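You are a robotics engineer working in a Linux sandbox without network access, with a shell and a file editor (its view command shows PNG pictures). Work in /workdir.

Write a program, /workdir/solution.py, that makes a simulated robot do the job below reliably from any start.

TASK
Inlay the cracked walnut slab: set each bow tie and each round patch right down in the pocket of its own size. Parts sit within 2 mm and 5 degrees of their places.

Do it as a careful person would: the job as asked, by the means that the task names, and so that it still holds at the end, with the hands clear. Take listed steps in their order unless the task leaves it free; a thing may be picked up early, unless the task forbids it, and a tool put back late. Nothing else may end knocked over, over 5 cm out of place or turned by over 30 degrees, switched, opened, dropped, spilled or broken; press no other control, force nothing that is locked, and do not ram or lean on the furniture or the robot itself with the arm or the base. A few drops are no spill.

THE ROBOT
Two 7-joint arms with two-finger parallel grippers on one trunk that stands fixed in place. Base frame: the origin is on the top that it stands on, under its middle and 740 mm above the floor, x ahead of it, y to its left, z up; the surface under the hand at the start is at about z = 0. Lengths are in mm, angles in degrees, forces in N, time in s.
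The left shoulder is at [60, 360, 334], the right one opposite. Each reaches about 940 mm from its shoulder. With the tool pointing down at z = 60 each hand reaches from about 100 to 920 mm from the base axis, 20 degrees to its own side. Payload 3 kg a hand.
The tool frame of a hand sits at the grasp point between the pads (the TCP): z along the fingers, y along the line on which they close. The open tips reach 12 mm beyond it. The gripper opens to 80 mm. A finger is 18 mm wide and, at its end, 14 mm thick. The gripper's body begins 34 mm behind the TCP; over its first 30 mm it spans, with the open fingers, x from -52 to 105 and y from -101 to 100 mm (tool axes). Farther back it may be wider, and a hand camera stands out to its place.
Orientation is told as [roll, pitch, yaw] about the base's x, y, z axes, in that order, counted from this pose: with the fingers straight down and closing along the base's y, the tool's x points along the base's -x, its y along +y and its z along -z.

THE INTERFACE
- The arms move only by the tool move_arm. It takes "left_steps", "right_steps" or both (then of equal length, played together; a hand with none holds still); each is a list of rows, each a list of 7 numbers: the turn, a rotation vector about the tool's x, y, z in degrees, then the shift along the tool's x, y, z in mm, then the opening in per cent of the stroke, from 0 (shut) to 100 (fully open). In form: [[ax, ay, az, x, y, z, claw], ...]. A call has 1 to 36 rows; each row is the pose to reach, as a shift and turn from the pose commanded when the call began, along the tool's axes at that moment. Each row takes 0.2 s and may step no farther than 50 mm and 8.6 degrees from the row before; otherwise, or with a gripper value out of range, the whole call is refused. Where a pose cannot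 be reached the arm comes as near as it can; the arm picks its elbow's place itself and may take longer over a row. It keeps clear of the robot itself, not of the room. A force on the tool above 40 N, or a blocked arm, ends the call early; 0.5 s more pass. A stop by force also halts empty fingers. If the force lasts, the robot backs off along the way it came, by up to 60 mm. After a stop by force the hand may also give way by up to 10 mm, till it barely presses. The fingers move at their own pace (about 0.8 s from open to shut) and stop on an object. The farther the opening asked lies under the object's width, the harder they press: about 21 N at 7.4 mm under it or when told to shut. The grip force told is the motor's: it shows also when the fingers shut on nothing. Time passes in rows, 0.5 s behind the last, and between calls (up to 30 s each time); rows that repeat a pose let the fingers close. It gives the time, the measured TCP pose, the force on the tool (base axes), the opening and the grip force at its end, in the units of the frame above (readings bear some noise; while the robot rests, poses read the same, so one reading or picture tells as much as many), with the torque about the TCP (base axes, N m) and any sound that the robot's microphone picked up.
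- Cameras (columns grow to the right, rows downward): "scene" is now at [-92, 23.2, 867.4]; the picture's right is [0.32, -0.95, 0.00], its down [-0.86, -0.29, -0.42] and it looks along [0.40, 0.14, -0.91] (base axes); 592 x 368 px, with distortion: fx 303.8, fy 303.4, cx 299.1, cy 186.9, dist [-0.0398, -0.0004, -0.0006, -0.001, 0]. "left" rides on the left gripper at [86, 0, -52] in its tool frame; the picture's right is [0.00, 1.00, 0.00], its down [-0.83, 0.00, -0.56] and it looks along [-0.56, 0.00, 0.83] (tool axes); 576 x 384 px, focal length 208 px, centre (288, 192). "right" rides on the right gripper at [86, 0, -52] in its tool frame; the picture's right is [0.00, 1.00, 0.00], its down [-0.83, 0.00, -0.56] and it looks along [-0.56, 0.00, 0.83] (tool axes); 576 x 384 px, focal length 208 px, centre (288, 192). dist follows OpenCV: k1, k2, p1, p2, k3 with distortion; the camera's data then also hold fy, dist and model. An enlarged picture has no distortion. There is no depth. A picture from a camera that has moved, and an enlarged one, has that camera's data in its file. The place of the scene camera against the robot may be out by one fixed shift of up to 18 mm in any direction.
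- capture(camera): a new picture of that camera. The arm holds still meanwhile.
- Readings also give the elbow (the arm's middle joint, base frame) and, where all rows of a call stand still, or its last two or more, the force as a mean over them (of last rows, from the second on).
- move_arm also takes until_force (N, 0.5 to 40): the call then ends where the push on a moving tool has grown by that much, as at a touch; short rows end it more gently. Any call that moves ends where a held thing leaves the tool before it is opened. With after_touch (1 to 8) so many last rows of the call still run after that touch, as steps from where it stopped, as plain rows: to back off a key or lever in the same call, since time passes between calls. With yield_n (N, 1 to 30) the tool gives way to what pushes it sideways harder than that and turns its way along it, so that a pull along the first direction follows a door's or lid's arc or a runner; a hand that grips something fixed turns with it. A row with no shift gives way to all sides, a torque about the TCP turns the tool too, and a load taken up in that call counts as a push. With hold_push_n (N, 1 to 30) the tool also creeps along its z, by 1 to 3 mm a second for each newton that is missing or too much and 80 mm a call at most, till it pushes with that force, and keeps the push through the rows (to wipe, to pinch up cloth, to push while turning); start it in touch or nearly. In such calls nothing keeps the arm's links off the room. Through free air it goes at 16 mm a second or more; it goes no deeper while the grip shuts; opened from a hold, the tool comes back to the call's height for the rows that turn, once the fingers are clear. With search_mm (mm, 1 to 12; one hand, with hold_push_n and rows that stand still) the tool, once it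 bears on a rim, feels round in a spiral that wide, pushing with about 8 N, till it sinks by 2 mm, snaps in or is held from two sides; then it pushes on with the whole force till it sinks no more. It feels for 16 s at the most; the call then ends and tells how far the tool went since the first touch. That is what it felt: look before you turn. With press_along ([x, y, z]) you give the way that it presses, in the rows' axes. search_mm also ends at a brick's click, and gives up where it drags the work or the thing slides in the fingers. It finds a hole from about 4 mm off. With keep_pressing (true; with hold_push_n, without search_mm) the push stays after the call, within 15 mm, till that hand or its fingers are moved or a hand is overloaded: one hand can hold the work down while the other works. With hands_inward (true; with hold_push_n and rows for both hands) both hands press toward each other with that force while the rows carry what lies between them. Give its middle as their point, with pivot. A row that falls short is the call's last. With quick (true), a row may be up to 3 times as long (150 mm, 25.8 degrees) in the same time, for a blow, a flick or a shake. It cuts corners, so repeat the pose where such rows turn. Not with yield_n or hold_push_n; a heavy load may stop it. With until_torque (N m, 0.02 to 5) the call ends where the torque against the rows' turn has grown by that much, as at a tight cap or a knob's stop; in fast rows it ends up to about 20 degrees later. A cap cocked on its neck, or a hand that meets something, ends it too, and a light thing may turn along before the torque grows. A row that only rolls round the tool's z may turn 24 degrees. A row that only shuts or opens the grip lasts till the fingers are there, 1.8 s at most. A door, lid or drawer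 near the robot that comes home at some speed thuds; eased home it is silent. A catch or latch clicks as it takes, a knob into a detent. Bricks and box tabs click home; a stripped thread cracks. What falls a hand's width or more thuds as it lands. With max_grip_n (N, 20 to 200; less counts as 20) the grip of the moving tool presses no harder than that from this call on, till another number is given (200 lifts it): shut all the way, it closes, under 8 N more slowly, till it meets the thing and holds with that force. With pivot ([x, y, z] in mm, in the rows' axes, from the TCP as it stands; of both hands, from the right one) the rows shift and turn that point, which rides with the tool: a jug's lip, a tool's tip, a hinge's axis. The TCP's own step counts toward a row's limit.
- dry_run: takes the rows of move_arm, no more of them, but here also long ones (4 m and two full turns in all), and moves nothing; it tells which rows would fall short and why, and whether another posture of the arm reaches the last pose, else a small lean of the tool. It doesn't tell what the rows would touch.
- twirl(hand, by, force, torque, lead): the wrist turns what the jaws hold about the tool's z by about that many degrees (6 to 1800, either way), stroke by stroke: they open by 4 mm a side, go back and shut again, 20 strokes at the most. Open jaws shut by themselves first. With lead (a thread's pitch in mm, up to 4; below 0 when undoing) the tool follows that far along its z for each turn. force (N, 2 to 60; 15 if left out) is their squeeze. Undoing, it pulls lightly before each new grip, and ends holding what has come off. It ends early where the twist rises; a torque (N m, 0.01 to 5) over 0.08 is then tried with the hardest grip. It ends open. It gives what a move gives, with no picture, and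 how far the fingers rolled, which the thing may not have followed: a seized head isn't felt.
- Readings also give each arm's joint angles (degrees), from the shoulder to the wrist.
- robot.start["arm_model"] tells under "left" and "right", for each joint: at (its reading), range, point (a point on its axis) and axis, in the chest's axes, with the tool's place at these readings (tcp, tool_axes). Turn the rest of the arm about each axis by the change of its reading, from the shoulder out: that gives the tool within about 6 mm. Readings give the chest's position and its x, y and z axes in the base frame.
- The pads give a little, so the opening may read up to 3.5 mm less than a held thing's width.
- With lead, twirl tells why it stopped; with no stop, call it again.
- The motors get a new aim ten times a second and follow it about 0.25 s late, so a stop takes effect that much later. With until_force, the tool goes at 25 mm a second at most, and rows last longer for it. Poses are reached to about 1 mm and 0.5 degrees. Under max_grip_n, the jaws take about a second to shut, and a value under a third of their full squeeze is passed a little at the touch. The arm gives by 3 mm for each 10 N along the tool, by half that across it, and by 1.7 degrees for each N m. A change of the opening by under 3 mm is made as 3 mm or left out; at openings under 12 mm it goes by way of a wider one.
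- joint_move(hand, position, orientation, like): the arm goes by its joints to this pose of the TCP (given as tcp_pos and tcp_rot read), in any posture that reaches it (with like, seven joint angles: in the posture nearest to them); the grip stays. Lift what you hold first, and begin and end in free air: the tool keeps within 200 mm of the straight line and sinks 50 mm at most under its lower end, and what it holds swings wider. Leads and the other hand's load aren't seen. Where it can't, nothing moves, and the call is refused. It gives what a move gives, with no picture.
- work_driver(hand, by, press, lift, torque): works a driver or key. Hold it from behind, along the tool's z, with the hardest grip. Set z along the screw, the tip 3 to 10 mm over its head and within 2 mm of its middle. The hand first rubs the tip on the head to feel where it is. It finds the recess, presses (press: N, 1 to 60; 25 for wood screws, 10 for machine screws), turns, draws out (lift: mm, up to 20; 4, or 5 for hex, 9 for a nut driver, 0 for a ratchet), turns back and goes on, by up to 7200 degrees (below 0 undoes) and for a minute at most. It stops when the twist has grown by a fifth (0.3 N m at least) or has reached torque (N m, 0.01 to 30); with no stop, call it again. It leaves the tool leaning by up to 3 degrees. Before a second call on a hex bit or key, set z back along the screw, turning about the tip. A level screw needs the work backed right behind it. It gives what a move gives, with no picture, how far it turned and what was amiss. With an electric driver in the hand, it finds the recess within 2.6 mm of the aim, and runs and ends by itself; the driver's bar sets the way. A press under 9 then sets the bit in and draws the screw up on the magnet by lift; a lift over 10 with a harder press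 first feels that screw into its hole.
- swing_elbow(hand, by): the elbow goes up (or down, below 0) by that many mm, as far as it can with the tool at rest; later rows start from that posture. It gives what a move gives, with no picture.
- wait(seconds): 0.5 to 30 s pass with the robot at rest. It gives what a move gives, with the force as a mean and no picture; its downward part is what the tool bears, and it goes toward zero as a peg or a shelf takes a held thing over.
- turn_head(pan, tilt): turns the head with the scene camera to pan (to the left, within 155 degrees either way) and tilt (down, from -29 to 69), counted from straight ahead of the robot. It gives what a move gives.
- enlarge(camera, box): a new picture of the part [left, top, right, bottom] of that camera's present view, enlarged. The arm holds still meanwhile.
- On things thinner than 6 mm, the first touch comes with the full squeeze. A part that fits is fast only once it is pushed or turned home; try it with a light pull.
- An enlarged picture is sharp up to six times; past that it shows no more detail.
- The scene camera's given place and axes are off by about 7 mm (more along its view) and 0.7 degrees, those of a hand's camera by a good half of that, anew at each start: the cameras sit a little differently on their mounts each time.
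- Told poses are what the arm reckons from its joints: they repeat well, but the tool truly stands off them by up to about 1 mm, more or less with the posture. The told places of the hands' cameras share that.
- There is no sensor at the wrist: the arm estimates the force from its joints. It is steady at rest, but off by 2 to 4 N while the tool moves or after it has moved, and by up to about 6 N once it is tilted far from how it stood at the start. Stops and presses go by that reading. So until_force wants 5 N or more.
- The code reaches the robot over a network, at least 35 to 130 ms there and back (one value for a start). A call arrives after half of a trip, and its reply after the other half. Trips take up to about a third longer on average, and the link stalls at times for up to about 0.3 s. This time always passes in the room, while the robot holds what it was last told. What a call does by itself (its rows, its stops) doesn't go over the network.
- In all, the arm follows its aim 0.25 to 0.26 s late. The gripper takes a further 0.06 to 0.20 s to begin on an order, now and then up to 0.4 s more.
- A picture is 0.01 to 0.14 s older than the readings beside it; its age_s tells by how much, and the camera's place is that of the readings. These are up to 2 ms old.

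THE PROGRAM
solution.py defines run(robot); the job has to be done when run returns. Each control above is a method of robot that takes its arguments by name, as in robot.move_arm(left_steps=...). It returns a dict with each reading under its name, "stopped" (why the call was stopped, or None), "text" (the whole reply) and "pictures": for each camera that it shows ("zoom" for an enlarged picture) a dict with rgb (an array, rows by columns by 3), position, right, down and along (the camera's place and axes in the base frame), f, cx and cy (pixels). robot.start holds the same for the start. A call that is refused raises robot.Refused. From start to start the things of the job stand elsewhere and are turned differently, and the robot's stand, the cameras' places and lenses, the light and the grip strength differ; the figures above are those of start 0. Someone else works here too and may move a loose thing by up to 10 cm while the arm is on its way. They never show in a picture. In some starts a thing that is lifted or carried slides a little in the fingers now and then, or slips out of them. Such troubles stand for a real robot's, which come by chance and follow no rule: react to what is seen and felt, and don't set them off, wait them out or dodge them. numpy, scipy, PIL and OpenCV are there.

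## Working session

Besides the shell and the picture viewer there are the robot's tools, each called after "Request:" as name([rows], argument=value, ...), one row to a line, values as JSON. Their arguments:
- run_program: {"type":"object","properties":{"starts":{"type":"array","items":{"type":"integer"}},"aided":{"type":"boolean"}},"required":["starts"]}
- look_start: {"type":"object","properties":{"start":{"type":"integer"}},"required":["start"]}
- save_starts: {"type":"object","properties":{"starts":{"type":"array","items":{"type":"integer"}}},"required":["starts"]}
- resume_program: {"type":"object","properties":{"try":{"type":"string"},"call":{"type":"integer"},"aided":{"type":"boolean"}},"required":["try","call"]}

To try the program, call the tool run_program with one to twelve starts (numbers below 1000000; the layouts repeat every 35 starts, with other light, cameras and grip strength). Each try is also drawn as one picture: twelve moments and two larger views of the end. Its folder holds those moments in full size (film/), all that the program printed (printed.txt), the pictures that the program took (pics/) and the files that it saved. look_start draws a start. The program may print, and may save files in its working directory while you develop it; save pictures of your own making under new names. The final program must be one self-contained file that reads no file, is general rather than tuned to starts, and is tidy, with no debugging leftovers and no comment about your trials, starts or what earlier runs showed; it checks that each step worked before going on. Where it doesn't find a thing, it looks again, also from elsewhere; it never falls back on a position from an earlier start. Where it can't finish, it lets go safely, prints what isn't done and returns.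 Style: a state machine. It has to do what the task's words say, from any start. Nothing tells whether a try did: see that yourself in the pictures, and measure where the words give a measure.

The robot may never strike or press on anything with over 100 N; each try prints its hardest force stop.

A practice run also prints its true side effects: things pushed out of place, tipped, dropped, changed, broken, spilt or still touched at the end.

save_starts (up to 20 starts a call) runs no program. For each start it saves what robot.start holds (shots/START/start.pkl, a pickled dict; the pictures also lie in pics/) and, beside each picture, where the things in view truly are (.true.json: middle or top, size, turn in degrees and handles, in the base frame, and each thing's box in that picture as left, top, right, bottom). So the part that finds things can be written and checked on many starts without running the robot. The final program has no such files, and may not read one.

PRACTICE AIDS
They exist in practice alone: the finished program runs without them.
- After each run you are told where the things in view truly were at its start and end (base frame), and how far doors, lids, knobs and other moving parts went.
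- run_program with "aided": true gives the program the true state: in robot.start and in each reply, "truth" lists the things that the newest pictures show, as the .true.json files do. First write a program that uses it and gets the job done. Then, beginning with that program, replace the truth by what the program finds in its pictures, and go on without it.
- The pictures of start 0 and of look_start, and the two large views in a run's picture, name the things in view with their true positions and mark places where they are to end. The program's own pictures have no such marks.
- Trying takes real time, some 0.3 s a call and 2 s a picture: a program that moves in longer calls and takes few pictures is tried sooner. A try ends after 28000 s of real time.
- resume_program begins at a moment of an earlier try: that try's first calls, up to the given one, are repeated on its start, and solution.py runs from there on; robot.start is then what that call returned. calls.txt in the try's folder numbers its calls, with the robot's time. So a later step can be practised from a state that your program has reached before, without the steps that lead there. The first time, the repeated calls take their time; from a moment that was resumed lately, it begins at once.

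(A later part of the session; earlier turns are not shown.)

```bash
cd /workdir; cat src/f_room.py; sed -n 265,285p src/g_job.py
```

```text
# ------------------------------------------------------------------ the room, and ways through it

TALL = 300.0       # nothing on the benches stands higher
BERTH = 8.0        # kept free round the arm and a carried part
TIP = 12.0         # from the TCP to the fingertips
STAND_OFF = 42.0   # from a grasp to where the hand looks at the part


def back(pose, distance):
    return pose @ frame([0, 0, -distance])


def facing(target, distance, yaw, pitch):
    """The tool's pose in which its camera looks at a target from a distance."""
    tool = hand_pose([0, 0, 0], yaw, pitch)
    camera = tool @ CAMERA
    return moved(tool, np.array(target) - distance * camera[:3, 2] - camera[:3, 3])


def ball_gap(points, balls):
    """How far each point lies outside some balls (x, y, z, radius)."""
    return (np.linalg.norm(points[..., None, :] - balls[:, :3], axis=-1) - balls[:, 3]).min(-1)


def hand_balls(opening, load=None):
    """Balls (x, y, z, radius, in the tool's frame) that cover the fingers and a held box."""
    w = opening / 2
    finger = [[x, w + y, TIP, 0] for x in (-9, 0, 9) for y in (0, 14)]
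    finger += [[0, w + 7, 4, 8], [0, w + 9, -8, 10], [0, w + 19, -23, 14]]
    balls = np.vstack([finger, np.array(finger) * [1, -1, 1, 1]])
    if load is None:
        return balls
    points = np.vstack([corners(load.half * [share, 1, 1]) for share in (1, 0.33)])
    return np.vstack([balls, np.c_[apply(load.pose, points), np.zeros(len(points))]])


def waist(kind):
    """How far the fingers stand apart on the middle of a part."""
    form, size = kind
    return size if form == "round" else TIE_WAIST * size + 4


@dataclass(eq=False)
class Hold:
    """A way to grip a part."""
    cost: float
    tool: np.ndarray  # in the part's frame
    width: float      # of the part between the fingers
    up: tuple = (0, 0, 1)  # the part's direction that is to point up when it is set down

    def clears_bench(self, kind):
        """Whether the hand keeps off the bench when it sets the part down."""
        balls = np.vstack([GRIPPER, hand_balls(self.width + 12)])
        lowest = (apply(self.tool, balls[:, :3]) @ self.up - balls[:, 3]).min()
        return lowest + half_size(kind) @ np.abs(self.up) > 4.5


def hold(cost, width, aside, lift, yaw, pitch=0, roll=0):
    """A hold aside of a part's middle, with the lowest fingertip so far over the part's foot."""
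    tool = hand_pose(turn([0, 0, yaw]) @ [aside, 0, 0], yaw, pitch, roll)
    lowest = apply(tool, hand_balls(width + 12)[:, :3])[:, 2].min()
    return Hold(cost, moved(tool, [0, 0, lift - lowest - THICK / 2]), width)


@lru_cache(None)
def seating_holds(kind, pitch=0):
    """The holds in which a part can be seated."""
    return [hold(6 * abs(pitch), waist(kind), 0, POCKET_DEPTH + (0.5 if pitch else 1.5), yaw, pitch)
            for yaw in range(0, 360, 30 if kind[0] == "round" else 180)]


@lru_cache(None)
def fetching_holds(kind):
    """Leaning and off-centre holds too, good for fetching a part out of a tight place."""
    form, size = kind
    if form == "round":  # (cost, width, where the pads bear, yaw)
        grips = [(0, size, 0, yaw) for yaw in range(0, 360, 30)]
    else:
        end = TIE_END * size
        grips = [(0, waist(kind), 0, yaw) for yaw in (0, 180)]
        grips += [(30 + 10 * abs(way), size, way * (end / 2 - 4), yaw)
                  for way, yaw in product((0, -1, 1), (90, 270)) if size <= STROKE - 8]
        grips += [(60, end, way * size / 2, yaw) for way, yaw in product((-1, 1), (0, 180))]
    pitches, rolls = (0, -8, 8, -15, 15, -22, 22, -30, 30, -45, 45, -55, 55), (0, -7, 7, -13, 13)
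    holds = []
    for (cost, width, spot, yaw), pitch, roll, lift in product(grips, pitches, rolls, (5, 10, 14)):
        centred = hold(cost + abs(pitch) + 6 * abs(roll) + 6 * lift, width, spot, lift, yaw, pitch, roll)
        along = turn([0, 0, yaw])[:, 0]
        edges = apply(upright([0, 0, 0], yaw), [[spot, y, THICK / 2 - 3] for y in (-width / 2, width / 2)])
        for aside in (0,) if width == waist(kind) and form == "tie" else (0, -5, 5):
            tool = moved(centred.tool, aside * along)
            on_pad = (edges - tool[:3, 3]) @ tool[:3, :3]
            if np.abs(on_pad[:, 0]).max() < 7 and on_pad[:, 2].max() < TIP - 1:
                holds.append(Hold(centred.cost + 5 * abs(aside), tool, width))
    return sorted((h for h in holds if h.clears_bench(kind)), key=lambda h: h.cost)


def turning_holds(part):
    """Holds that lean between a tipped part's upper side and the side that is to be up next.

    Where the hand can't make the whole quarter turn, the part falls the rest of the way.
    The dearest holds turn nothing; they only get the part to where there is room.
    """
    (form, size), half = part.kind, half_size(part.kind)
    now = np.abs(part.pose[2, :2]).argmax()
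    if now == 1 and size > STROKE - 8:  # too long to span, so it is stood on its end first
        ways = list(product([0], (22, 35, 45), [90]))
    else:
        ways = list(product([2], (22, 35, 45), (90, 78, 66)))
    ways += product({0, 1, 2} - {now}, (0, 22, 45), [0])
    holds = []
    for (then, lean, sweep), sign, side in product(ways, (-1, 1), (-1, 1)):
        up, goal = np.eye(3)[now], sign * np.eye(3)[then]
        axis = np.cross(up, goal)
        y, z = side * axis, -turn(lean * axis) @ up
        rise = half[now] - 3 if form == "tie" and (sweep or now == 0) else 3
        spot = up * max(rise, 20 - half[now]) + goal * (half[then] - 6) * (sweep > 0)
        holds.append(Hold(lean + 3 * (90 - sweep), frame(spot, np.c_[np.cross(y, z), y, z]),
                          2 * half @ np.abs(y), tuple(turn(sweep * axis) @ up)))
    return [h for h in holds if h.width <= STROKE - 8 and h.clears_bench(part.kind)]


def all_holds(part):
    """Every hold in which a part can be fetched and set down again, cheapest first."""
    turning = turning_holds(part) if tilt_of(part.pose) > 30 else []
    return sorted(fetching_holds(part.kind) + turning, key=lambda h: h.cost)


def is_tipped(part):
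    return tilt_of(part.pose) > 50


def squared(in_hand, kind):
    """A part's pose in the tool's frame once the shutting fingers have lined it up."""
    across = in_hand[1, :3]
    across = across * (np.abs(across) == np.abs(across).max() if kind[0] == "tie" else [1, 1, 0])
    across = in_hand[:3, :3] @ unit(across)
    axes = turn(np.degrees(np.cross(across, [0, 1, 0]))) @ in_hand[:3, :3]
    return frame(in_hand[:3, 3] * [1, 0, 1], axes)


def cheapest(ways):
    return min(filter(None, ways), key=lambda way: way.cost, default=None)


@dataclass(eq=False)
class Reach:
    """How an arm gets to a working pose: in a straight line from a posture near it."""
    arm: Arm
    pose: np.ndarray
    start: np.ndarray
    posture: np.ndarray
    cost: float
    hold: Hold = None
    opening: float = STROKE
    part: Part = None


class Room:
    """What stands on the bench, and where the arms can go."""

    def __init__(self, arms):
        self.arms = arms
        self.bases = [arm.chain.base for arm in arms]
        self.slab = None
        self.leaflet = None
        self.pockets = []
        self.parts = []   # the loose ones
        self.strays = []
        self.failed = []  # Reaches that didn't work
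        self.barred = []  # (arm, posture) that the robot wouldn't go to

    def other(self, arm):
        return next(a for a in self.arms if a is not arm)

    def large_things(self):
        """The slab, the leaflet, and all that hasn't been looked at, as boxes."""
        def block(x0, x1, y0, y1, top):
            low, high = np.array([x0, y0, -500.0]), np.array([x1, y1, top])
            return Box(frame((low + high) / 2), (high - low) / 2)
        if self.slab is None:
            return [block(-2000, 2000, -2000, 2000, TALL)]
        x, y = self.slab.pose[:2, 3]
        far, side = x + WORK_AREA[0], WORK_AREA[1]
        return [self.slab, block(-2000, 2000, -2000, 2000, 0), block(far, 2000, -2000, 2000, 2000),
                block(0, 2000, y + side, 2000, TALL), block(0, 2000, -2000, y - side, TALL),
                *(self.leaflet or [block(x + SLAB_SIZE[1] / 2, 2000, -2000, 2000, TALL)])]

    def on_slab(self, place):
        return bool(self.slab.distance([*place[:2], SLAB_TOP / 2]) < 0)

    def seated(self):
        return [Part(p.kind, p.seat) for p in self.pockets if p.filled]

    def small_things(self, but=None):
        return ([p.box for p in self.seated() + self.parts if p is not but]
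                + [Box(frame(stray.place), np.full(3, 35)) for stray in self.strays])

    def robot_balls(self, arm, as_it_stands=False):
        """Balls round the head's post and the other arm, parked or as it stands."""
        other = self.other(arm)
        centres = other.chain.place(other.joints if as_it_stands else other.parked)[0][0]
        return np.vstack([POST, np.c_[centres, other.chain.radius + 15 * (other.chain.link > 1)]])

    def arm_gap(self, arm, postures, as_it_stands=False):
        """How much room the links have in each posture; below 0 is too little."""
        chain = arm.chain
        centres = chain.place(postures)[0]
        gaps = [chain.own_gap(centres, self.robot_balls(arm, as_it_stands))]
        for boxes, links, berth in ((self.bases, chain.link >= 5, 0),
                                    (self.large_things(), chain.link >= 3, BERTH - 4 * (chain.link == 7)),
                                    (self.small_things(), chain.link == 7, 3)):
            reach = (chain.radius + berth)[links]
            gaps += [(b.distance(centres[:, links]) - reach).min(1) for b in boxes]
        gaps += [3 * (np.abs(np.atleast_2d(postures) - q).max(1) - 7) for a, q in self.barred if a is arm]
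        return np.min(gaps, 0)

    def hand_gap(self, arm, tools, balls, but=None):
        """How far the fingers and their load stay from all else, at each pose of the tool."""
        tools = np.reshape(tools, (-1, 4, 4))
        centres = rotate(tools[:, None, :3, :3], balls[:, :3]) + tools[:, None, :3, 3]
        own = np.c_[arm.chain.centre, arm.chain.radius][arm.chain.link == 0]
        gaps = [b.distance(centres) for b in self.bases + self.large_things() + self.small_things(but)]
        gaps.append(ball_gap(centres, np.vstack([own, self.robot_balls(arm)])))
        return (np.min(gaps, 0) - balls[:, 3]).min(1)

    def posture(self, arm, poses, near=None):
        """The easiest clear posture at the first pose that leads on through the others.

        With near, the one most like that posture.  Gives the posture and its cost.
        """
        chain, cost = [], 0
        for pose in poses:
            q = arm.chain.postures(pose)
            if not len(q):
                return None, np.inf
            if chain:
                change = np.abs(chain[-1][:, None] - q).max(-1)
                q = q[change.argmin(1)]
                cost = np.where(change.min(1) < 20, cost, np.inf)
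            chain.append(q)
            cost = np.maximum(cost, arm.chain.effort(q))
        rank = cost if near is None else 0.1 * cost + np.abs(chain[0] - near).sum(1)
        order = np.argsort(rank)[:np.isfinite(rank).sum()]
        for batch in filter(len, (order[:20], order[20:])):
            gap = np.min([self.arm_gap(arm, q[batch]) for q in chain], 0)
            if (gap > 0).any():
                tight = np.where(gap > 0, 3 * np.maximum(15 - gap, 0), np.inf)
                best = np.argmin(rank[batch] + tight)
                return chain[0][batch[best]], cost[batch[best]] + tight[best]
        return None, np.inf

    def reach(self, arm, pose, start, extra, *grip):
        """The Reach from a start pose to a working pose, or None."""
        alike = sum(way.arm is arm and apart(way.pose, pose) < 12
                    and np.linalg.norm(turn_of(way.pose[:3, :3].T @ pose[:3, :3])) < 12
                    for way in self.failed)
        q, cost = self.posture(arm, [start, between(start, pose, 0.5), pose])
        if q is None or alike > 2:
            return None
        return Reach(arm, pose, start, q, cost + extra + 80 * alike, *grip)

    def route(self, arm, goal, balls):
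        """Postures that lead clear of everything from the arm's present one to a goal."""
        def slack(q):
            return np.minimum(self.arm_gap(arm, q, as_it_stands=True),
                              self.hand_gap(arm, arm.chain.place(q)[1], balls) - BERTH)

        def clear(a, b):
            q = np.linspace(a, b, int(np.abs(b - a).max() / 1.5) + 2)
            gaps = slack(q)
            return (gaps >= np.minimum(np.linspace(gaps[0], gaps[-1], len(q)), 0) - 1).all()
        nodes = [arm.joints, goal]
        if slack(goal)[0] < -BERTH:
            return None
        if clear(*nodes):
            return [goal]
        shifts = [[0, 0, z] for z in (30, 80, 180, 330)]
        shifts += [turn([0, 0, bearing]) @ [120, 0, 50] for bearing in range(0, 360, 60)]
        for q, shift in product(nodes[:2], shifts):
            nodes.append(self.posture(arm, [moved(arm.chain.place(q)[1][0], shift)], near=q)[0])
        for bearing in range(-60, 91, 30):
            for radius, z in ((400, 120), (400, 400), (560, 120)):
                place = arm.chain.shoulder * [1, 1, 0] + turn([0, 0, arm.side * bearing]) @ [radius, 0, z]
                nodes.append(self.posture(arm, [hand_pose(place, arm.side * bearing)])[0])
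        nodes = np.array([q for q in nodes if q is not None])
        nodes = nodes[(slack(nodes) > 0) | (np.arange(len(nodes)) < 2)]
        places = arm.chain.place(nodes)[1][:, :3, 3]
        length = (np.abs(nodes[:, None] - nodes).max(-1) + 10
                  + 0.3 * np.linalg.norm(places[:, None] - places, axis=-1))
        checked = set()
        while True:
            came_from = dijkstra(length, indices=1, return_predecessors=True)[1]
            path = [0]
            while came_from[path[-1]] >= 0:
                path.append(came_from[path[-1]])
            if path[-1] != 1:
                return None
            for a, b in zip(path, path[1:]):
                if (a, b) not in checked and not clear(nodes[a], nodes[b]):
                    length[a, b] = length[b, a] = 0
                    break
                checked.add((a, b))
            else:
                return list(nodes[path[1:]])

    def lookouts(self, place, distance):
        """Reaches from which a hand's camera sees a place; dearer if something is in the way."""
        found = []
        for arm, yaw, pitch in product(self.arms, range(0, 360, 45), (-15, 0, 15, 30)):
            pose = facing(place, distance, yaw, pitch)
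            posture, cost = self.posture(arm, [pose])
            if posture is not None:
                sight = np.linspace((pose @ CAMERA)[:3, 3], place + 25 * UP, 15)
                own = np.c_[arm.chain.place(posture)[0][0], arm.chain.radius][arm.chain.link <= 5]
                gaps = [b.distance(sight) for b in self.bases + self.large_things()]
                gaps.append(ball_gap(sight, np.vstack([own, self.robot_balls(arm)])))
                found.append(Reach(arm, pose, pose, posture, cost + 10 * max(5 - np.min(gaps), 0)))
        return found

    def grasp(self, arm, part, holds, later=0.0):
        """The best of some holds on a part that an arm can take, or None."""
        poses = part.pose @ np.array([h.tool for h in holds])
        room_for_body = np.min([self.hand_gap(arm, back(poses, d), GRIPPER, but=part)
                                for d in (0, 16, STAND_OFF)], 0) > 0
        best = None
        for option, pose in compress(zip(holds, poses), room_for_body):
            if best and best.cost < later + option.cost + 25:
                break
            line = [back(pose, d) for d in (0, 8, 16, 28, STAND_OFF)]
            for play in (16, 12, 8):
                opening = option.width + play
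                gap = self.hand_gap(arm, line, hand_balls(opening), but=part).min()
                if gap > 2 and opening <= STROKE:
                    cost = later + option.cost + 3 * (16 - play + max(6 - gap, 0))
                    load = hand_balls(option.width, Box(inv(option.tool), part.box.half))
                    cost += 100 * (self.hand_gap(arm, line[1:], load, but=part).min() < 0)
                    way = self.reach(arm, pose, line[-1], cost, option, opening, part)
                    best = cheapest([best, way])
                    break
        return best

    def insertion(self, arm, pocket, part, in_hand, width):
        """The best way for an arm to set a held part into a pocket, or None."""
        spacing, twists = (180, [0]) if pocket.kind[0] == "tie" else (30, [-TWIST, 0, TWIST])
        found = []
        for yaw in range(0, 360, spacing):
            pose = pocket.seat @ upright([0, 0, 0], yaw) @ inv(in_hand)
            swept = [turned(moved(pose, 7 * UP), pocket.pose[:3, 3], angle) for angle in twists]
            gap = self.hand_gap(arm, swept, hand_balls(width + 8), but=part).min()
            if gap > 1:
                aside = -0.85 * max(pocket.kind[1] - 30, 0) * unit(pose[:3, 0] * [1, 1, 0])
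                found.append(self.reach(arm, pose, moved(pose, aside + 47 * UP), 8 * max(6 - gap, 0)))
        return cheapest(found)

    def seatings(self, pocket, part):
        """The ways to set a well gripped part into a pocket, each with its holds, best first."""
        found = []
        for arm, pitch in product(self.arms, (0, 15, -15) if pocket.kind[0] == "round" else (0,)):
            holds = seating_holds(pocket.kind, pitch)
            way = self.insertion(arm, pocket, part, inv(holds[0].tool), holds[0].width)
            if way:
                way.cost += holds[0].cost
                found.append((way, holds))
        return sorted(found, key=lambda seating: seating[0].cost)

    def free_spots(self, part, arms):
        """Spots on the bench with room for a held part, the handiest for some arms first."""
        x, y = self.slab.pose[:2, 3]
        spots = grid([100, y - 520], [x + 260, y + 521], 0)[::20, ::20].reshape(-1, 3)
        boxes = [b for b in self.bases + self.large_things() + self.small_things(part)
                 if b.pose[2, 3] + b.half[2] > 1]
        room = np.min([b.distance(spots) for b in boxes], 0) - part.kind[1] / 2
        radii = np.array([np.linalg.norm((spots - a.chain.shoulder)[:, :2], axis=1) for a in arms])
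        rank = (4 * np.maximum(np.abs(radii - 520) - 120, 0).sum(0) + 2 * np.maximum(70 - room, 0)
                + 2 * np.maximum(280 - np.linalg.norm(spots, axis=1), 0)
                + 0.5 * np.linalg.norm(spots - part.pose[:3, 3], axis=1))
        spots = spots[np.argsort(rank)][room[np.argsort(rank)] > 22]
        while len(spots):
            yield spots[0]
            spots = spots[np.linalg.norm(spots - spots[0], axis=1) > 70]

    def resting_places(self, arm, part, in_hand, grip, taker, holds):
        """Reaches that put a held part where the taker can grip it in one of some holds."""
        righted = Rotation.align_vectors([UP], [grip.up])[0].as_matrix()
        height, fingers = part.box.half @ np.abs(grip.up), hand_balls(grip.width + 16)
        found = []
        for spot in islice(self.free_spots(part, (arm, taker)), 30):
            for yaw in range(0, 360, 45):
                rest = frame(spot + height * UP, turn([0, 0, yaw]) @ righted)
                pose, laid = rest @ inv(in_hand), lying(part.kind, rest)
                if self.hand_gap(arm, moved(pose, 8 * UP), fingers, but=part)[0] < 6:
                    continue
                down = self.reach(arm, pose, moved(pose, 55 * UP), 0)
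                up = down and self.grasp(taker, laid, all_holds(laid) if is_tipped(laid) else holds)
                if up:
                    down.cost += up.cost + 0.3 * np.abs(down.posture - arm.joints).max()
                    found.append(down)
            if sum(way.cost < 150 for way in found) > 2 or len(found) > 12:
                break
        return sorted(found, key=lambda way: way.cost)


                if view:
                    self.note_parts(view, (x0, y0), (x1, y1))
                    self.arm = arm
        if not room.leaflet and self.surveys < MOST_SURVEYS:
            return State.SURVEY
        return State.CHOOSE

    def examine(self):
        """Find out from several sides what a stray is and how it lies."""
        room = self.room
        views = self.views_of(room.strays[0].place, 240, 80, 4)
        stray, known = room.strays.pop(0), room.seated() + room.parts
        kinds = self.missing(stray.form)
        part = len(views) > 1 and find_any_pose(views, kinds, stray.place, room.slab, known)
        if not part:
            self.dismissed.append(stray)
            return State.CHOOSE
        for pocket in room.pockets:
            home = apart(pocket.pose, part.pose) < 4 and tilt_of(part.pose) < 15
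            if home and pocket.kind == part.kind and pocket.presses < 2:
                for way, _ in room.seatings(pocket, part):
```

```bash
cd /workdir; cat src/e_find.py src/c_kin.py
```

```text
# ------------------------------------------------------------------ finding things

@dataclass(eq=False)
class Part:
    kind: tuple
    pose: np.ndarray
    examined: bool = False  # its pose comes from several views, and need not be level

    @property
    def box(self):
        return Box(self.pose, half_size(self.kind))


@dataclass(eq=False)
class Stray:
    """What may be a part, but not one that lies flat on the bench."""
    form: str
    place: np.ndarray
    size: float = np.inf  # of its area that can't be the slab's own wood


@dataclass(eq=False)
class Pocket:
    kind: tuple
    pose: np.ndarray  # at the middle of its rim
    filled: bool = False
    failures: int = 0
    presses: int = 0  # on the part that now lies in or on it

    @property
    def seat(self):
        return moved(self.pose, [0, 0, THICK / 2 - POCKET_DEPTH])


def leaflet_boxes(pose):
    """Boxes that cover a folded leaflet standing at a pose, with room to spare."""
    length, depth, height = LEAFLET_SIZE
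    return [Box(pose @ frame([0, 0, (k + 0.5) * height / 5]),
                np.array([length / 2, depth / 2 * (1 - k / 5), height / 10]) + 8) for k in range(5)]


def top_view(views, mask_of, points):
    """A mask over a grid of points, as all the views that show a point agree on it."""
    plan = np.full(points.shape[:2], np.inf)
    for view in views:
        plan = np.where(visible(view, points), np.minimum(plan, view.sample(mask_of(view), points)), plan)
    return np.where(np.isfinite(plan), plan, 0)


def find_slab(views):
    """The box of the slab, or None."""
    low = np.array([50, -650])
    plan = np.uint8(top_view(views, View.walnut, grid(low, [700, 650], SLAB_TOP)) > 0.5)
    plan = cv2.morphologyEx(plan, cv2.MORPH_CLOSE, np.ones((9, 9)))
    plan = cv2.morphologyEx(plan, cv2.MORPH_OPEN, np.ones((35, 35)))
    for outline in cv2.findContours(plan, cv2.RETR_EXTERNAL, cv2.CHAIN_APPROX_SIMPLE)[0]:
        middle, size, yaw = cv2.minAreaRect(outline)
        if np.abs(np.sort(size)[::-1] - SLAB_SIZE).max() < 45:
            pose = upright([*(low + middle), SLAB_TOP / 2], yaw + 90 * (size[0] < size[1]))
            return Box(pose, np.array([*SLAB_SIZE, SLAB_TOP]) / 2)
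    return None


def find_leaflet(view, slab):
    """The pose of the leaflet, from the line where its paper meets the bench, or None."""
    x, y = slab.pose[:2, 3]
    points = grid([x + SLAB_SIZE[1] / 2, y - 480], [x + WORK_AREA[0], y + 480], 0)
    paper = cv2.morphologyEx(np.uint8(top_view([view], View.paper, points) > 0.5),
                             cv2.MORPH_OPEN, np.ones((7, 3)))
    rows = np.flatnonzero(paper.any(1))
    front = points[rows, paper[rows].argmax(1)]
    foot, best = front[:0], 0
    for yaw in np.arange(-35, 35, 0.5):
        depth = front @ turn([0, 0, yaw])[:, 0]
        near = np.abs(depth[::8, None] - depth) < 2.5
        if near.sum(1).max(initial=0) > len(foot):
            foot, best = front[near[near.sum(1).argmax()]], yaw
    if len(foot) < 0.7 * LEAFLET_SIZE[0]:
        return None
    axes = turn([0, 0, best])
    ends = np.percentile(foot @ axes[:, 1], [0.5, 99.5])
    if abs(ends[1] - ends[0] - LEAFLET_SIZE[0]) > 25:
        return None
    return upright(axes @ [np.mean(foot @ axes[:, 0]) + LEAFLET_SIZE[1] / 2, ends.mean(), 0], best + 90)


def fit_pocket(view, kind, guess, stretch=1e-4):
    """Fit a pocket's rim to where the brightness of the wood round it falls off."""
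    around = apply(guess, silhouette(view, layers(kind, [(0, -5)]), guess)[0])
    around = around[view.sees(around)]
    if not len(around):
        return Fit(guess, 1.0, 0.0, 0.0)
    brightness = np.exp(view.light - np.median(view.sample(view.light, around[None])))
    slack = [3, 3, 0.3, 0, 0, 3 if kind[0] == "tie" else 0]
    return fit_shape(view, -2 * brightness, pocket_shape(kind), guess, slack, stretch=stretch)


def find_pockets(view, slab):
    """The empty pockets that a view shows whole."""
    outline = apply(slab.pose, corners(slab.half))
    low = np.round(outline.min(0)[:2])
    points = grid(low, outline.max(0)[:2], SLAB_TOP)
    light = np.uint8(view.sample(view.light, points) * 40)
    dark = (cv2.medianBlur(light, 81).astype(float) - light) / 40
    plan = ramp(dark, 0.2, 0.55) * visible(view, points) * (slab.distance(points - [0, 0, 20]) < -8)
    pockets = []
    for kind, place, yaw, _ in find_outlines(plan, low, KINDS, 0.5):
        fit = fit_pocket(view, kind, upright([*place, SLAB_TOP], yaw), stretch=0.04)
        if fit.seen > 0.9 and fit.agree > 0.5 and sum(p.kind == kind for p in pockets) < KIT.count(kind):
            pockets.append(Pocket(kind, fit.pose))
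    return pockets


def calibrate(views, sightings, pockets):
    """The camera's mount and the pockets' places that make several views agree.

    sightings holds the pockets found in each view.  Also gives the median misfit in mm.
    """
    pairs = []
    for view, found in zip(views, sightings):
        for seen, (i, pocket) in product(found, enumerate(pockets)):
            if seen.kind == pocket.kind and apart(seen.pose, pocket.pose) < 22:
                pairs.append((view, i, view.project(seen.pose[:3, 3])))
    start = np.array([p.pose[:3, 3] for p in pockets])

    def places(x):
        return start + np.c_[x[6:].reshape(-1, 2), np.zeros(len(start))]

    def misfit(x):
        at, mount = places(x), step(x[:6])
        return np.concatenate([(view.project(at[i], view.told @ mount) - uv) / view.pixels_per_mm(at[i])
                               for view, i, uv in pairs])
    doubt = np.r_[6, 6, 8, 0.6, 0.6, 0.6, np.full(2 * len(start), 15)] / 0.3
    x = least_squares(lambda x: np.r_[misfit(x), x / doubt], np.zeros(len(doubt)),
                      loss="soft_l1", f_scale=0.3).x
    return step(x[:6]), places(x), np.median(np.abs(misfit(x)))


def fit_part(view, part, reach=4.0):
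    """Fit a part that lies still."""
    spin = 4 if part.kind[0] == "tie" else 0
    slack = [1.5, 1.5, 1.5, 2, 2, spin / 2] if part.examined else [3, 3, 0.6, 0, 0, spin]
    return fit_shape(view, view.stuff(part.kind[0]), part_shape(part.kind), part.pose, slack, reach,
                     stretch=0.004)


def find_parts(view, low, high, slab):
    """The parts that lie flat on the bench in an area."""
    foot, top = grid(low, high, 3), grid(low, high, THICK - 3)
    shown = visible(view, top) & (slab.distance(top) > -12)
    parts = []
    for form in FORMS:
        mask, kinds = view.stuff(form), [k for k in KINDS if k[0] == form]
        plan = np.minimum(view.sample(mask, foot), view.sample(mask, top)) * shown
        for kind, place, yaw, _ in find_outlines(plan, low, kinds, 0.5):
            guess = upright([*place, THICK / 2], yaw)
            fits = {k: fit_part(view, Part(k, guess)) for k in kinds if abs(k[1] - kind[1]) <= 12}
            kind, fit = max(fits.items(), key=lambda item: item[1].agree)
            if fit.seen > 0.6 and fit.agree > 0.75:
                parts.append(Part(kind, fit.pose))
    return parts


def covered(view, parts, margin):
    """The pixels that show one of these parts, grown by a margin in mm."""
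    image = np.zeros(view.light.shape, np.uint8)
    for part in parts:
        if view.pixels_per_mm(part.pose[:3, 3]) < view.f / 60:
            for piece in layers(part.kind, [(z * (THICK / 2 + margin), -margin) for z in (-1, 1)]):
                uv = view.project(apply(part.pose, piece))
                cv2.fillConvexPoly(image, cv2.convexHull(np.int32(np.round(uv))), 1)
    return image


def find_strays(view, low, high, slab, known):
    """Where an area shows the wood of a part that is none of the known ones."""
    points = grid(low, high, THICK / 2)
    points[..., 2] += SLAB_TOP * (slab.distance(points) < 0)
    free = visible(view, points) & (view.sample(covered(view, known, 4), points) == 0)
    unlike_slab = 1 - view.sample(view.walnut(), points)
    strays = []
    for form in FORMS:
        plan = np.uint8((view.sample(view.stuff(form), points) > 0.6) & free)
        plan = cv2.morphologyEx(plan, cv2.MORPH_OPEN, np.ones((7, 7)))
        count, labels = cv2.connectedComponents(plan)
        for blob in (labels == label for label in range(1, count)):
            weight = unlike_slab[blob] + (1 if form == "round" else 0.02)
            if 170 < blob.sum() < 12000:
                strays.append(Stray(form, np.average(points[blob], 0, weight), weight.sum()))
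    return strays


def settled(kind, pose):
    """A part's pose, with the axes that its symmetry leaves free pointing upward."""
    axes = pose[:3, :3]
    if kind[0] == "round" and tilt_of(pose) > 3:
        axes = axes @ turn([0, 0, np.degrees(np.arctan2(axes[2, 1], axes[2, 0]))])
    flips = [np.diag(f) for f in ((1, 1, 1), (1, -1, -1), (-1, 1, -1), (-1, -1, 1))]
    axes = max((axes @ flip for flip in flips), key=lambda a: a[2, 2] + np.abs(a[2]) @ a[2] * 4)
    return frame(pose[:3, 3], axes)


def lying(kind, pose, floor=0.0):
    """The part as it lies on a floor, on the face that is lowest in a pose."""
    axes = settled(kind, pose)[:3, :3]
    up = axes[2].argmax()
    axes = Rotation.align_vectors([UP], [axes[:, up]])[0].as_matrix() @ axes
    return Part(kind, frame([*pose[:2, 3], floor + half_size(kind)[up]], axes),
                examined=bool(floor or up != 2))


class Shadows:
    """What several views show of one wood near a place, cast onto a level grid."""

    def __init__(self, views, form, place, floor, known):
        self.floor, self.middle = floor, np.r_[place[:2], floor + THICK / 2]
        points = grid(np.round(place[:2]) - 110, np.round(place[:2]) + 110, self.middle[2])
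        self.low, self.eyes = points[0, 0, :2], [view.pose[:3, 3] for view in views]
        self.shown = np.array([visible(view, points)
                               & (view.sample(covered(view, known, 1.5), points) == 0)
                               for view in views])
        self.wood = self.shown & [view.sample(view.stuff(form), points) > 0.5 for view in views]
        self.worth = np.float32(2.5 * self.wood - 1.5 * self.shown)[:, ::2, ::2].copy()

    def cast(self, kind, pose):
        """The outline that each view would show of a part."""
        images = np.zeros(self.wood.shape, np.uint8)
        for piece in layers_coarse(kind):
            points = np.maximum(apply(pose, piece), [-np.inf, -np.inf, self.floor])
            for image, eye in zip(images, self.eyes):
                rays = points - eye
                flat = eye[:2] + rays[:, :2] * (self.middle[2] - eye[2]) / rays[:, 2:] - self.low
                cv2.fillConvexPoly(image, cv2.convexHull(np.int32(flat * 16)), 1, shift=4)
        return images

    def slide(self, kind, axes, foot):
        """The best level shift of a part with its lowest point at a height: (score, pose)."""
        depth = -min((piece @ axes[2]).min() for piece in layers_coarse(kind))
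        pose = frame([*self.middle[:2], foot + depth], axes)
        outlines = np.float32(self.cast(kind, pose)[:, 40:-40:2, 40:-40:2])
        score = sum(cv2.matchTemplate(*pair, cv2.TM_CCORR) for pair in zip(self.worth, outlines))
        row, column = np.unravel_index(score.argmax(), score.shape)
        return score.max(), moved(pose, [2 * column - 40, 2 * row - 40, 0])

    def misfit(self, kind, pose):
        """The share by which a part's outlines and the wood in and close round them differ."""
        outlines = self.cast(kind, pose)
        near = np.array([cv2.dilate(outline, np.ones((11, 11))) for outline in outlines])
        both = np.count_nonzero(outlines & self.wood)
        either = np.count_nonzero(outlines & self.shown | near & self.wood)
        sunk = (self.floor - POCKET_DEPTH * (self.floor > 0)
                - min(apply(pose, piece)[:, 2].min() for piece in layers_coarse(kind)))
        return 1 - both / (either + 100) + 0.01 * max(sunk, 0)

    def polish(self, kind, pose, level=False):
        """The pose near a given one that fits best; with level, without a change of tilt."""
        def changed(x):
            return frame(pose[:3, 3] + x[:3], turn(x[3:]) @ pose[:3, :3])
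        sizes = [2, 2, 0, 0, 0, 5] if level else [3, 3, 3, 10, 10, 10]
        options = {"initial_simplex": np.vstack([np.zeros(6), np.diag(sizes)]),
                   "xatol": 0.3, "fatol": 0.002}
        return changed(minimize(lambda x: self.misfit(kind, changed(x)), np.zeros(6),
                                method="Nelder-Mead", options=options).x)

    def best(self, kind):
        """The part of a kind that fits best, however it lies: (misfit, part)."""
        turns = product(range(0, 180, 15), (0, -15, 15, -35, 35, -60, 60, 90),
                        (0, 90, 30, -30) if kind[0] == "tie" else (0,))
        turns = Rotation.from_euler("ZYX", list(turns), degrees=True).as_matrix()
        feet = self.floor + np.array([-6, 0, 9] if self.floor else [0])
        tries = sorted((self.slide(kind, *way) for way in product(turns, feet)), key=lambda t: -t[0])
        poses = [self.polish(kind, pose) for _, pose in tries[:8]]
        free = self.polish(kind, min(poses, key=lambda pose: self.misfit(kind, pose)))
        found = [(self.misfit(kind, free) + 0.025, Part(kind, settled(kind, free), examined=True))]
        for part in (lying(kind, pose, self.floor) for pose in poses):
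            part.pose = self.polish(kind, part.pose, level=True)
            found.append((self.misfit(kind, part.pose), part))
        return min(found, key=lambda f: f[0])


def find_any_pose(views, kinds, place, slab, known):
    """The part near a place, however it lies, whose outline best matches several views; or None."""
    outside = slab.distance([*place[:2], SLAB_TOP / 2])
    floors = [0.0] * int(outside > -19) + [SLAB_TOP] * int(outside < 25)
    shadows = [Shadows(views, kinds[0][0], place, floor, known) for floor in floors]
    misfit, part = min((s.best(kind) for s, kind in product(shadows, kinds)), key=lambda f: f[0])
    return part if misfit < 0.28 else None


# ------------------------------------------------------------------ arm geometry

def spins(axis, angles):
    """Rotation matrices about one axis by many angles (radians)."""
    k = np.cross(np.eye(3), axis)
    a = np.asarray(angles)[..., None, None]
    return np.eye(3) + np.sin(a) * k + (1 - np.cos(a)) * (k @ k)


def angle_about(axis, u, v):
    """The turn about an axis that brings u toward v (radians)."""
    return np.arctan2(np.cross(u, v) @ axis, (u * v).sum(-1) - (u @ axis) * (v @ axis))


def two_turns(first, second, u, v, branch):
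    """Angles a, b about two square axes with spin(first, a) spin(second, b) u = v."""
    along_first, along_second = v @ first, u @ second
    rest = (u * u).sum(-1) - along_first ** 2 - along_second ** 2
    across = branch * np.sqrt(np.where(rest >= 0, rest, np.nan))
    middle = (along_first[..., None] * first + along_second[..., None] * second
              + across[..., None] * np.cross(first, second))
    return angle_about(first, middle, v), angle_about(second, u, middle)


def rotate(matrices, v):
    return (matrices @ v[..., None])[..., 0]


POST = np.array([[0, 0, 15, 50], [0, 0, 60, 42], [35, 0, 95, 32], [-25, 0, 95, 32],
                 [-80, 0, 100, 35]] + [[17 - 0.226 * z, 0, z, 32] for z in range(130, 900, 40)])
GRIPPER = np.array([[0, y, z, 26] for y in (-78, -39, 0, 39, 78) for z in (-59, -95)]
                   + [[90, 0, -60, 22], [55, 0, -80, 14], [-38, 0, -60, 20]], float)


class Chain:
    """One arm's kinematics, and balls that cover its links."""

    def __init__(self, model, chest, tool, side):
        self.at = np.array(model["at"])
        self.low, self.high = np.array(model["range"]).T
        self.point = np.array(model["point"]) + chest
        self.axis = unit(np.array(model["axis"]))
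        self.tool = tool
        self.shoulder = shoulder = self.point[0]
        elbow, wrist, flange = self.point[[3, 4, 6]]
        foot, axis, z = shoulder * [1, 1, 0], self.axis, tool[:3, 2]
        upper = unit(self.point[2] - shoulder)
        fore = axis[4] * np.sign(axis[4] @ (wrist - elbow))
        inner = -side * axis[5]
        self.base = Drum(frame(foot), np.array([102, 102, 145]))
        balls = [(0, foot + [0, 0, h], 73) for h in range(160, 300, 40)]
        balls += [(1, shoulder + s * axis[1], 76) for s in (-78, -39, 0, 39, 78)]
        balls += [(2, shoulder + s * upper, 60) for s in (80, 150, 220)]
        balls += [(3, elbow + s * axis[3], 60) for s in (-55, 0, 55)]
        balls += [(4, wrist - s * fore, 57) for s in (340, 280, 220)]
        balls += [(5, wrist - s * fore + t * inner, r)
                  for s, t, r in ((150, 50, 42), (80, 80, 36), (0, 70, 52))]
        balls += [(6, wrist, 46)] + [(6, flange - s * z, 46) for s in (150, 107, 65)]
        balls += [(7, flange - 30 * z, 46)]
        balls += [(7, apply(tool, b[:3]), b[3]) for b in GRIPPER]
        self.link, self.centre, self.radius = (np.array(c) for c in zip(*balls))

    def carried(self, q):
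        """How far each link has come from the model's posture, as rotations and shifts."""
        change = np.radians(np.atleast_2d(q) - self.at)
        rot, shift = [np.tile(np.eye(3), (len(change), 1, 1))], [np.zeros((len(change), 3))]
        for j in range(7):
            own = spins(self.axis[j], change[:, j])
            shift.append(shift[-1] + rotate(rot[-1], self.point[j] - own @ self.point[j]))
            rot.append(rot[-1] @ own)
        return np.stack(rot, 1), np.stack(shift, 1)

    def place(self, q):
        """The balls' centres and the tool's pose in each posture."""
        rot, shift = self.carried(q)
        centres = rotate(rot[:, self.link], self.centre) + shift[:, self.link]
        tools = np.tile(np.eye(4), (len(rot), 1, 1))
        tools[:, :3, :3], tools[:, :3, 3] = rot[:, 7], shift[:, 7]
        return centres, tools @ self.tool

    def postures(self, pose, spare=2.5):
        """A fine sample of the postures that reach a pose, with room in every joint."""
        a, shoulder, elbow, wrist = self.axis, self.shoulder, self.point[3], self.point[4]
        last = np.radians(np.arange(self.low[6], self.high[6], 2.0) - self.at[6])
        last = np.tile(last, 4)
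        wrist_way = np.repeat([1, 1, -1, -1], len(last) // 4)
        shoulder_way = np.repeat([1, -1, 1, -1], len(last) // 4)
        goal = pose @ inv(self.tool)
        undo = spins(a[6], -last)
        whole = goal[:3, :3] @ undo
        reach = apply(goal, undo @ (wrist - self.point[6]) + self.point[6]) - shoulder
        u, v = wrist - elbow, shoulder - elbow
        with np.errstate(invalid="ignore"):
            cosine = (u @ u + v @ v - (reach ** 2).sum(1)) / (2 * np.sqrt((u @ u) * (v @ v)))
            inside = angle_about(a[3], u, v)
            bend = inside - np.sign(inside) * np.arccos(cosine)
        bent = spins(a[3], bend)
        back = bent.transpose(0, 2, 1) @ v - u
        q5, q6 = two_turns(a[4], a[5], -rotate(whole.transpose(0, 2, 1), reach), back, wrist_way)
        first = whole @ (bent @ spins(a[4], q5) @ spins(a[5], q6)).transpose(0, 2, 1)
        q1, q2 = two_turns(a[0], a[1], np.tile(a[2], (len(last), 1)), first @ a[2], shoulder_way)
        rest = (spins(a[0], q1) @ spins(a[1], q2)).transpose(0, 2, 1) @ first
        q3 = angle_about(a[2], np.tile(a[1], (len(last), 1)), rest @ a[1])
        q = self.at + np.degrees(np.stack([q1, q2, q3, bend, q5, q6, last], 1))
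        middle = (self.low + self.high) / 2
        q = middle + wrap(q[np.isfinite(q).all(1)] - middle)
        return q[((q > self.low + spare) & (q < self.high - spare)).all(1)]

    def effort(self, q):
        """How far postures are from the easy one, with the elbow up and no joint near its end."""
        spare = np.minimum(q - self.low, self.high - q)
        return (np.abs(q[:, 2]) + 0.4 * np.abs(q[:, 4]) + np.maximum(np.abs(q[:, 4]) - 70, 0)
                + 4 * np.maximum(15 - spare, 0).sum(1) + 3 * np.maximum(55 - q[:, 3], 0))

    def own_gap(self, centres, others):
        """The least gap between the arm and itself, the head's post or other balls."""
        def gap(mine, where, radii):
            far = np.linalg.norm(centres[:, mine, None] - where[:, None], axis=-1)
            return (far - self.radius[mine, None] - radii).min((1, 2))
        trunk, upper = self.link <= 1, self.link == 2
        return np.minimum.reduce([
            gap(self.link >= 5, centres[:, trunk], self.radius[trunk]),
            gap(self.link >= 6, centres[:, upper], self.radius[upper]),
            gap(self.link >= 2, others[None, :, :3], others[:, 3])])
```

```bash
cd /workdir; cat dev/log.py dev/show.sh dev/sum.sh dev/mont.py; ls runs | tail -15; for s in 14 18 26; do grep -n "passed its limit" runs/022_start$s/log.txt | cut -c1-260; done
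```

```text
# ---- dev only: logging wrapper
import pickle as _pk, time as _tm
_PICS=[]; _VERB=[1]
class _Rob:
    def __init__(s,r): s._r=r; s.start=r.start; s.Refused=r.Refused; s.last=dict(r.start); s.n=0; s.truth=r.start.get('truth')
    def __getattr__(s,name):
        f=getattr(s._r,name)
        def call(**kw):
            s.n+=1
            try: r=f(**kw)
            except s.Refused as e:
                print(f'#{s.n} {name} REFUSED {e}'); raise
            s.last.update({k:v for k,v in r.items() if k!='pictures'})
            if r.get('truth') and r.get('pictures'): s.truth=r['truth']
            if name in('capture','enlarge'):
                h=kw['camera']; p=dict(r['pictures']['zoom' if name=='enlarge' else h]); p['cam']=h; p['tag']=f'#{s.n}'; p['truth']=r.get('truth')
                p['read']={k:v for k,v in s.last.items() if k.startswith(h+'_')}; _PICS.append(p)
                if _VERB[0]: print(f'#{s.n} {name} {h} pic{len(_PICS)-1}')
            elif name!='dry_run':
                extra=[l for l in r['text'].split('\n') if l and not l.startswith(('left_','right_','chest','head','time_s','left joints','right joints'))]
                h=kw.get('hand') or ('left' if 'left_steps' in kw else 'right')
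                o={k:v for k,v in kw.items() if k not in('left_steps','right_steps','hand','position','orientation','like')}
                if _VERB[0]: print(f"#{s.n} t{r['time_s']} {name[:5]} {h[0]} {o or ''}",r[h+'_tcp_pos'],r[h+'_tcp_rot'],'F',r[h+'_contact_force'],'w',r[h+'_width'],'q',[round(v) for v in r[h+'_joint angles']],[e[:110] for e in extra] or r['stopped'] or '')
            return r
        return call
_run=run
def _wrap(name):
    f=getattr(Job,name)
    def g(self):
        t=_tm.process_time(); print(f'== {name.upper()}',self.pocket.kind if self.pocket else '')
        try: r=f(self)
        except Exception:
            import traceback; print('TRACE',traceback.format_exc()); raise
        R=self.room; P=lambda T:np.r_[T[:3,3],yaw_of(T)].round(1).tolist()
        if name=='find_slab' and R.slab: print('  slab',P(R.slab.pose),'cast',[a.cast.round(2) for a in self.arms])
        if name in('map_pockets','calibrate'): print('  pockets',[(p.kind[1],P(p.pose)) for p in R.pockets],'slab',P(R.slab.pose),[np.r_[a.mount[:3,3],turn_of(a.mount[:3,:3])].round(2).tolist() for a in self.arms])
        if name in('survey','recover','examine','check_slab'): print('  strays',[(s.form,s.place.round().tolist(),round(min(s.size,9999))) for s in R.strays],'leaflet',R.leaflet and P(R.leaflet[0].pose)); print('  parts',len(R.parts),sorted([(p.kind[1],P(p.pose)+([round(tilt_of(p.pose))] if p.examined else [])) for p in R.parts])[::-1])
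        if name=='choose' and r is State.APPROACH: print('  way',self.arm.name,P(self.way.pose),'tilt',round(tilt_of(self.way.pose)),'cost',round(self.way.cost),'w',round(self.way.hold.width,1),round(self.way.opening,1),'taker',self.taker and self.taker[0].name)
        if name in('pick','aim') and self.in_hand is not None: print('  inhand',self.in_hand[:3,3].round(1),self.in_hand[:3,2].round(3))
        if name=='aim' and r is State.INSERT: print('  pocket',P(self.pocket.pose),'goal',P(self.goal))
        if _tm.process_time()-t>3: print('  cpu',round(_tm.process_time()-t,1))
        _STATE.append((name,len(_PICS),_cp(self)))
        return r
    setattr(Job,name,g)
_STATE=[]
def _cp(j): return dict(mount={a.name:a.mount for a in j.arms},cast={a.name:a.cast for a in j.arms},slab=j.room.slab and j.room.slab.pose,leaflet=j.room.leaflet and j.room.leaflet[0].pose,pockets=[(p.kind,p.pose,p.filled) for p in j.room.pockets],parts=[(p.kind,p.pose) for p in j.room.parts],in_hand=j.in_hand)
for _s in State: _wrap(_s.name.lower())
_fs=fit_shape
def fit_shape(*a,**k):
    f=_fs(*a,**k); c=_sys._getframe(1).f_code.co_name; c2=_sys._getframe(2).f_code.co_name
    if c=='measure_in_hand' or c2 in('aim','approach'): print(f'  fit {c}',f.pose[:3,3].round(1),round(yaw_of(f.pose),1),'seen',round(f.seen,2),'agree',round(f.agree,2),'scale',round(f.scale,3))
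    return f
_cal=calibrate
def calibrate(v,s,p):
    r=_cal(v,s,p); print('  calib',[len(x) for x in s],'misfit',round(r[2],3),np.r_[r[0][:3,3],turn_of(r[0][:3,:3])].round(2)); return r
import sys as _sys; _sys.stdout=open("log.txt","w",buffering=1)
def run(robot):
    try: _run(_Rob(robot))
    finally: _pk.dump(_PICS,open('pics.pkl','wb')); _pk.dump(_STATE,open('state.pkl','wb'))
#!/bin/bash
# show.sh run from to
sed -n "$2,$3p" runs/$1/log.txt | sed -E "s/'press_along': \[[^]]*\]//; s/np\.float64//g; s/\{'until_force': ([0-9]+)\}/uf\1/; s/the force on the tool changed by as much as was asked.*/touch/; s/\((left|right) hand\)//" | sed -E "s/'stops so far[^']*',? ?//" | cut -c1-${4:-230}
#!/bin/bash
for d in "$@"; do echo "--- $d"; grep -nE "^[0-9]+ mm|REFUSED|TRACE|Stopped|Not seated|All parts|== (EXAMINE|CHECK|SURVEY|INSPECT|SET_DOWN)|not in sight|don't agree|above 40|blocked|thud|out of reach" $d/log.txt | sed -E 's/joint_move REFUSED (.{25}).*/REF \1/; s/== //; s/ \(.(tie|round).*//' | cut -c1-150 | tr '\n' '|'; echo; done
import pickle,cv2,numpy as np,sys
def mont(ims,out='/workdir/tmp/a.png',n=3,rgb=True):
    ims=[cv2.resize(i,(576,384)) if i.shape[:2]!=(384,576) else i for i in ims]
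    n=min(n,len(ims))
    while len(ims)%n: ims.append(ims[0]*0)
    M=np.vstack([np.hstack(ims[i:i+n]) for i in range(0,len(ims),n)])
    cv2.imwrite(out,M[:,:,::-1] if rgb else M)
if __name__=='__main__':
    P=pickle.load(open(sys.argv[1]+'/pics.pkl','rb'))
    idx=eval(sys.argv[2]) if len(sys.argv)>2 else range(len(P))
    print([(i,P[i]['tag'],round(P[i]['f'])) for i in idx])
    mont([P[i]['rgb'] for i in idx])
019_start3
020_start3
021_start3
022_start14
022_start18
022_start21
022_start22
022_start24
022_start25
022_start26
022_start31
022_start34
022_start4
022_start7
022_start8
456:#319 t445.5 move_ l  [390.1, -16.5, 72.2] [-1.6, 0.3, -12.1] F [0.0, 1.7, 0.0] w 0.0 q [47, 20, 2, 137, 2, 22, 34] ['stops so far: 1, the hardest at 40 N', 'stopped in row 1 (left hand): the force on the tool passed its limit at 40 N (the readings are from
391:#283 t391.7 move_ l  [337.5, -268.0, 72.5] [-0.3, 0.2, 168.1] F [0.3, 1.8, 2.4] w 0.0 q [63, 44, 4, 94, -4, 43, -123] ['stops so far: 1, the hardest at 40 N', 'stopped in row 1 (left hand): the force on the tool passed its limit at 40 N (the readings are f
711:#495 t675.6 move_ l {'hold_push_n': 8, 'press_along': [-0.2706004459758636, -0.008400963699182279, 0.9626550900746271]} [281.7, 190.4, 53.2] [0.1, 15.8, -63.3] F [0.4, 1.8, 0.0] w 33.8 q [30, 5, 7, 166, -18, 24, -8] ['stops so far: 1, the hardest at 40 N',
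```

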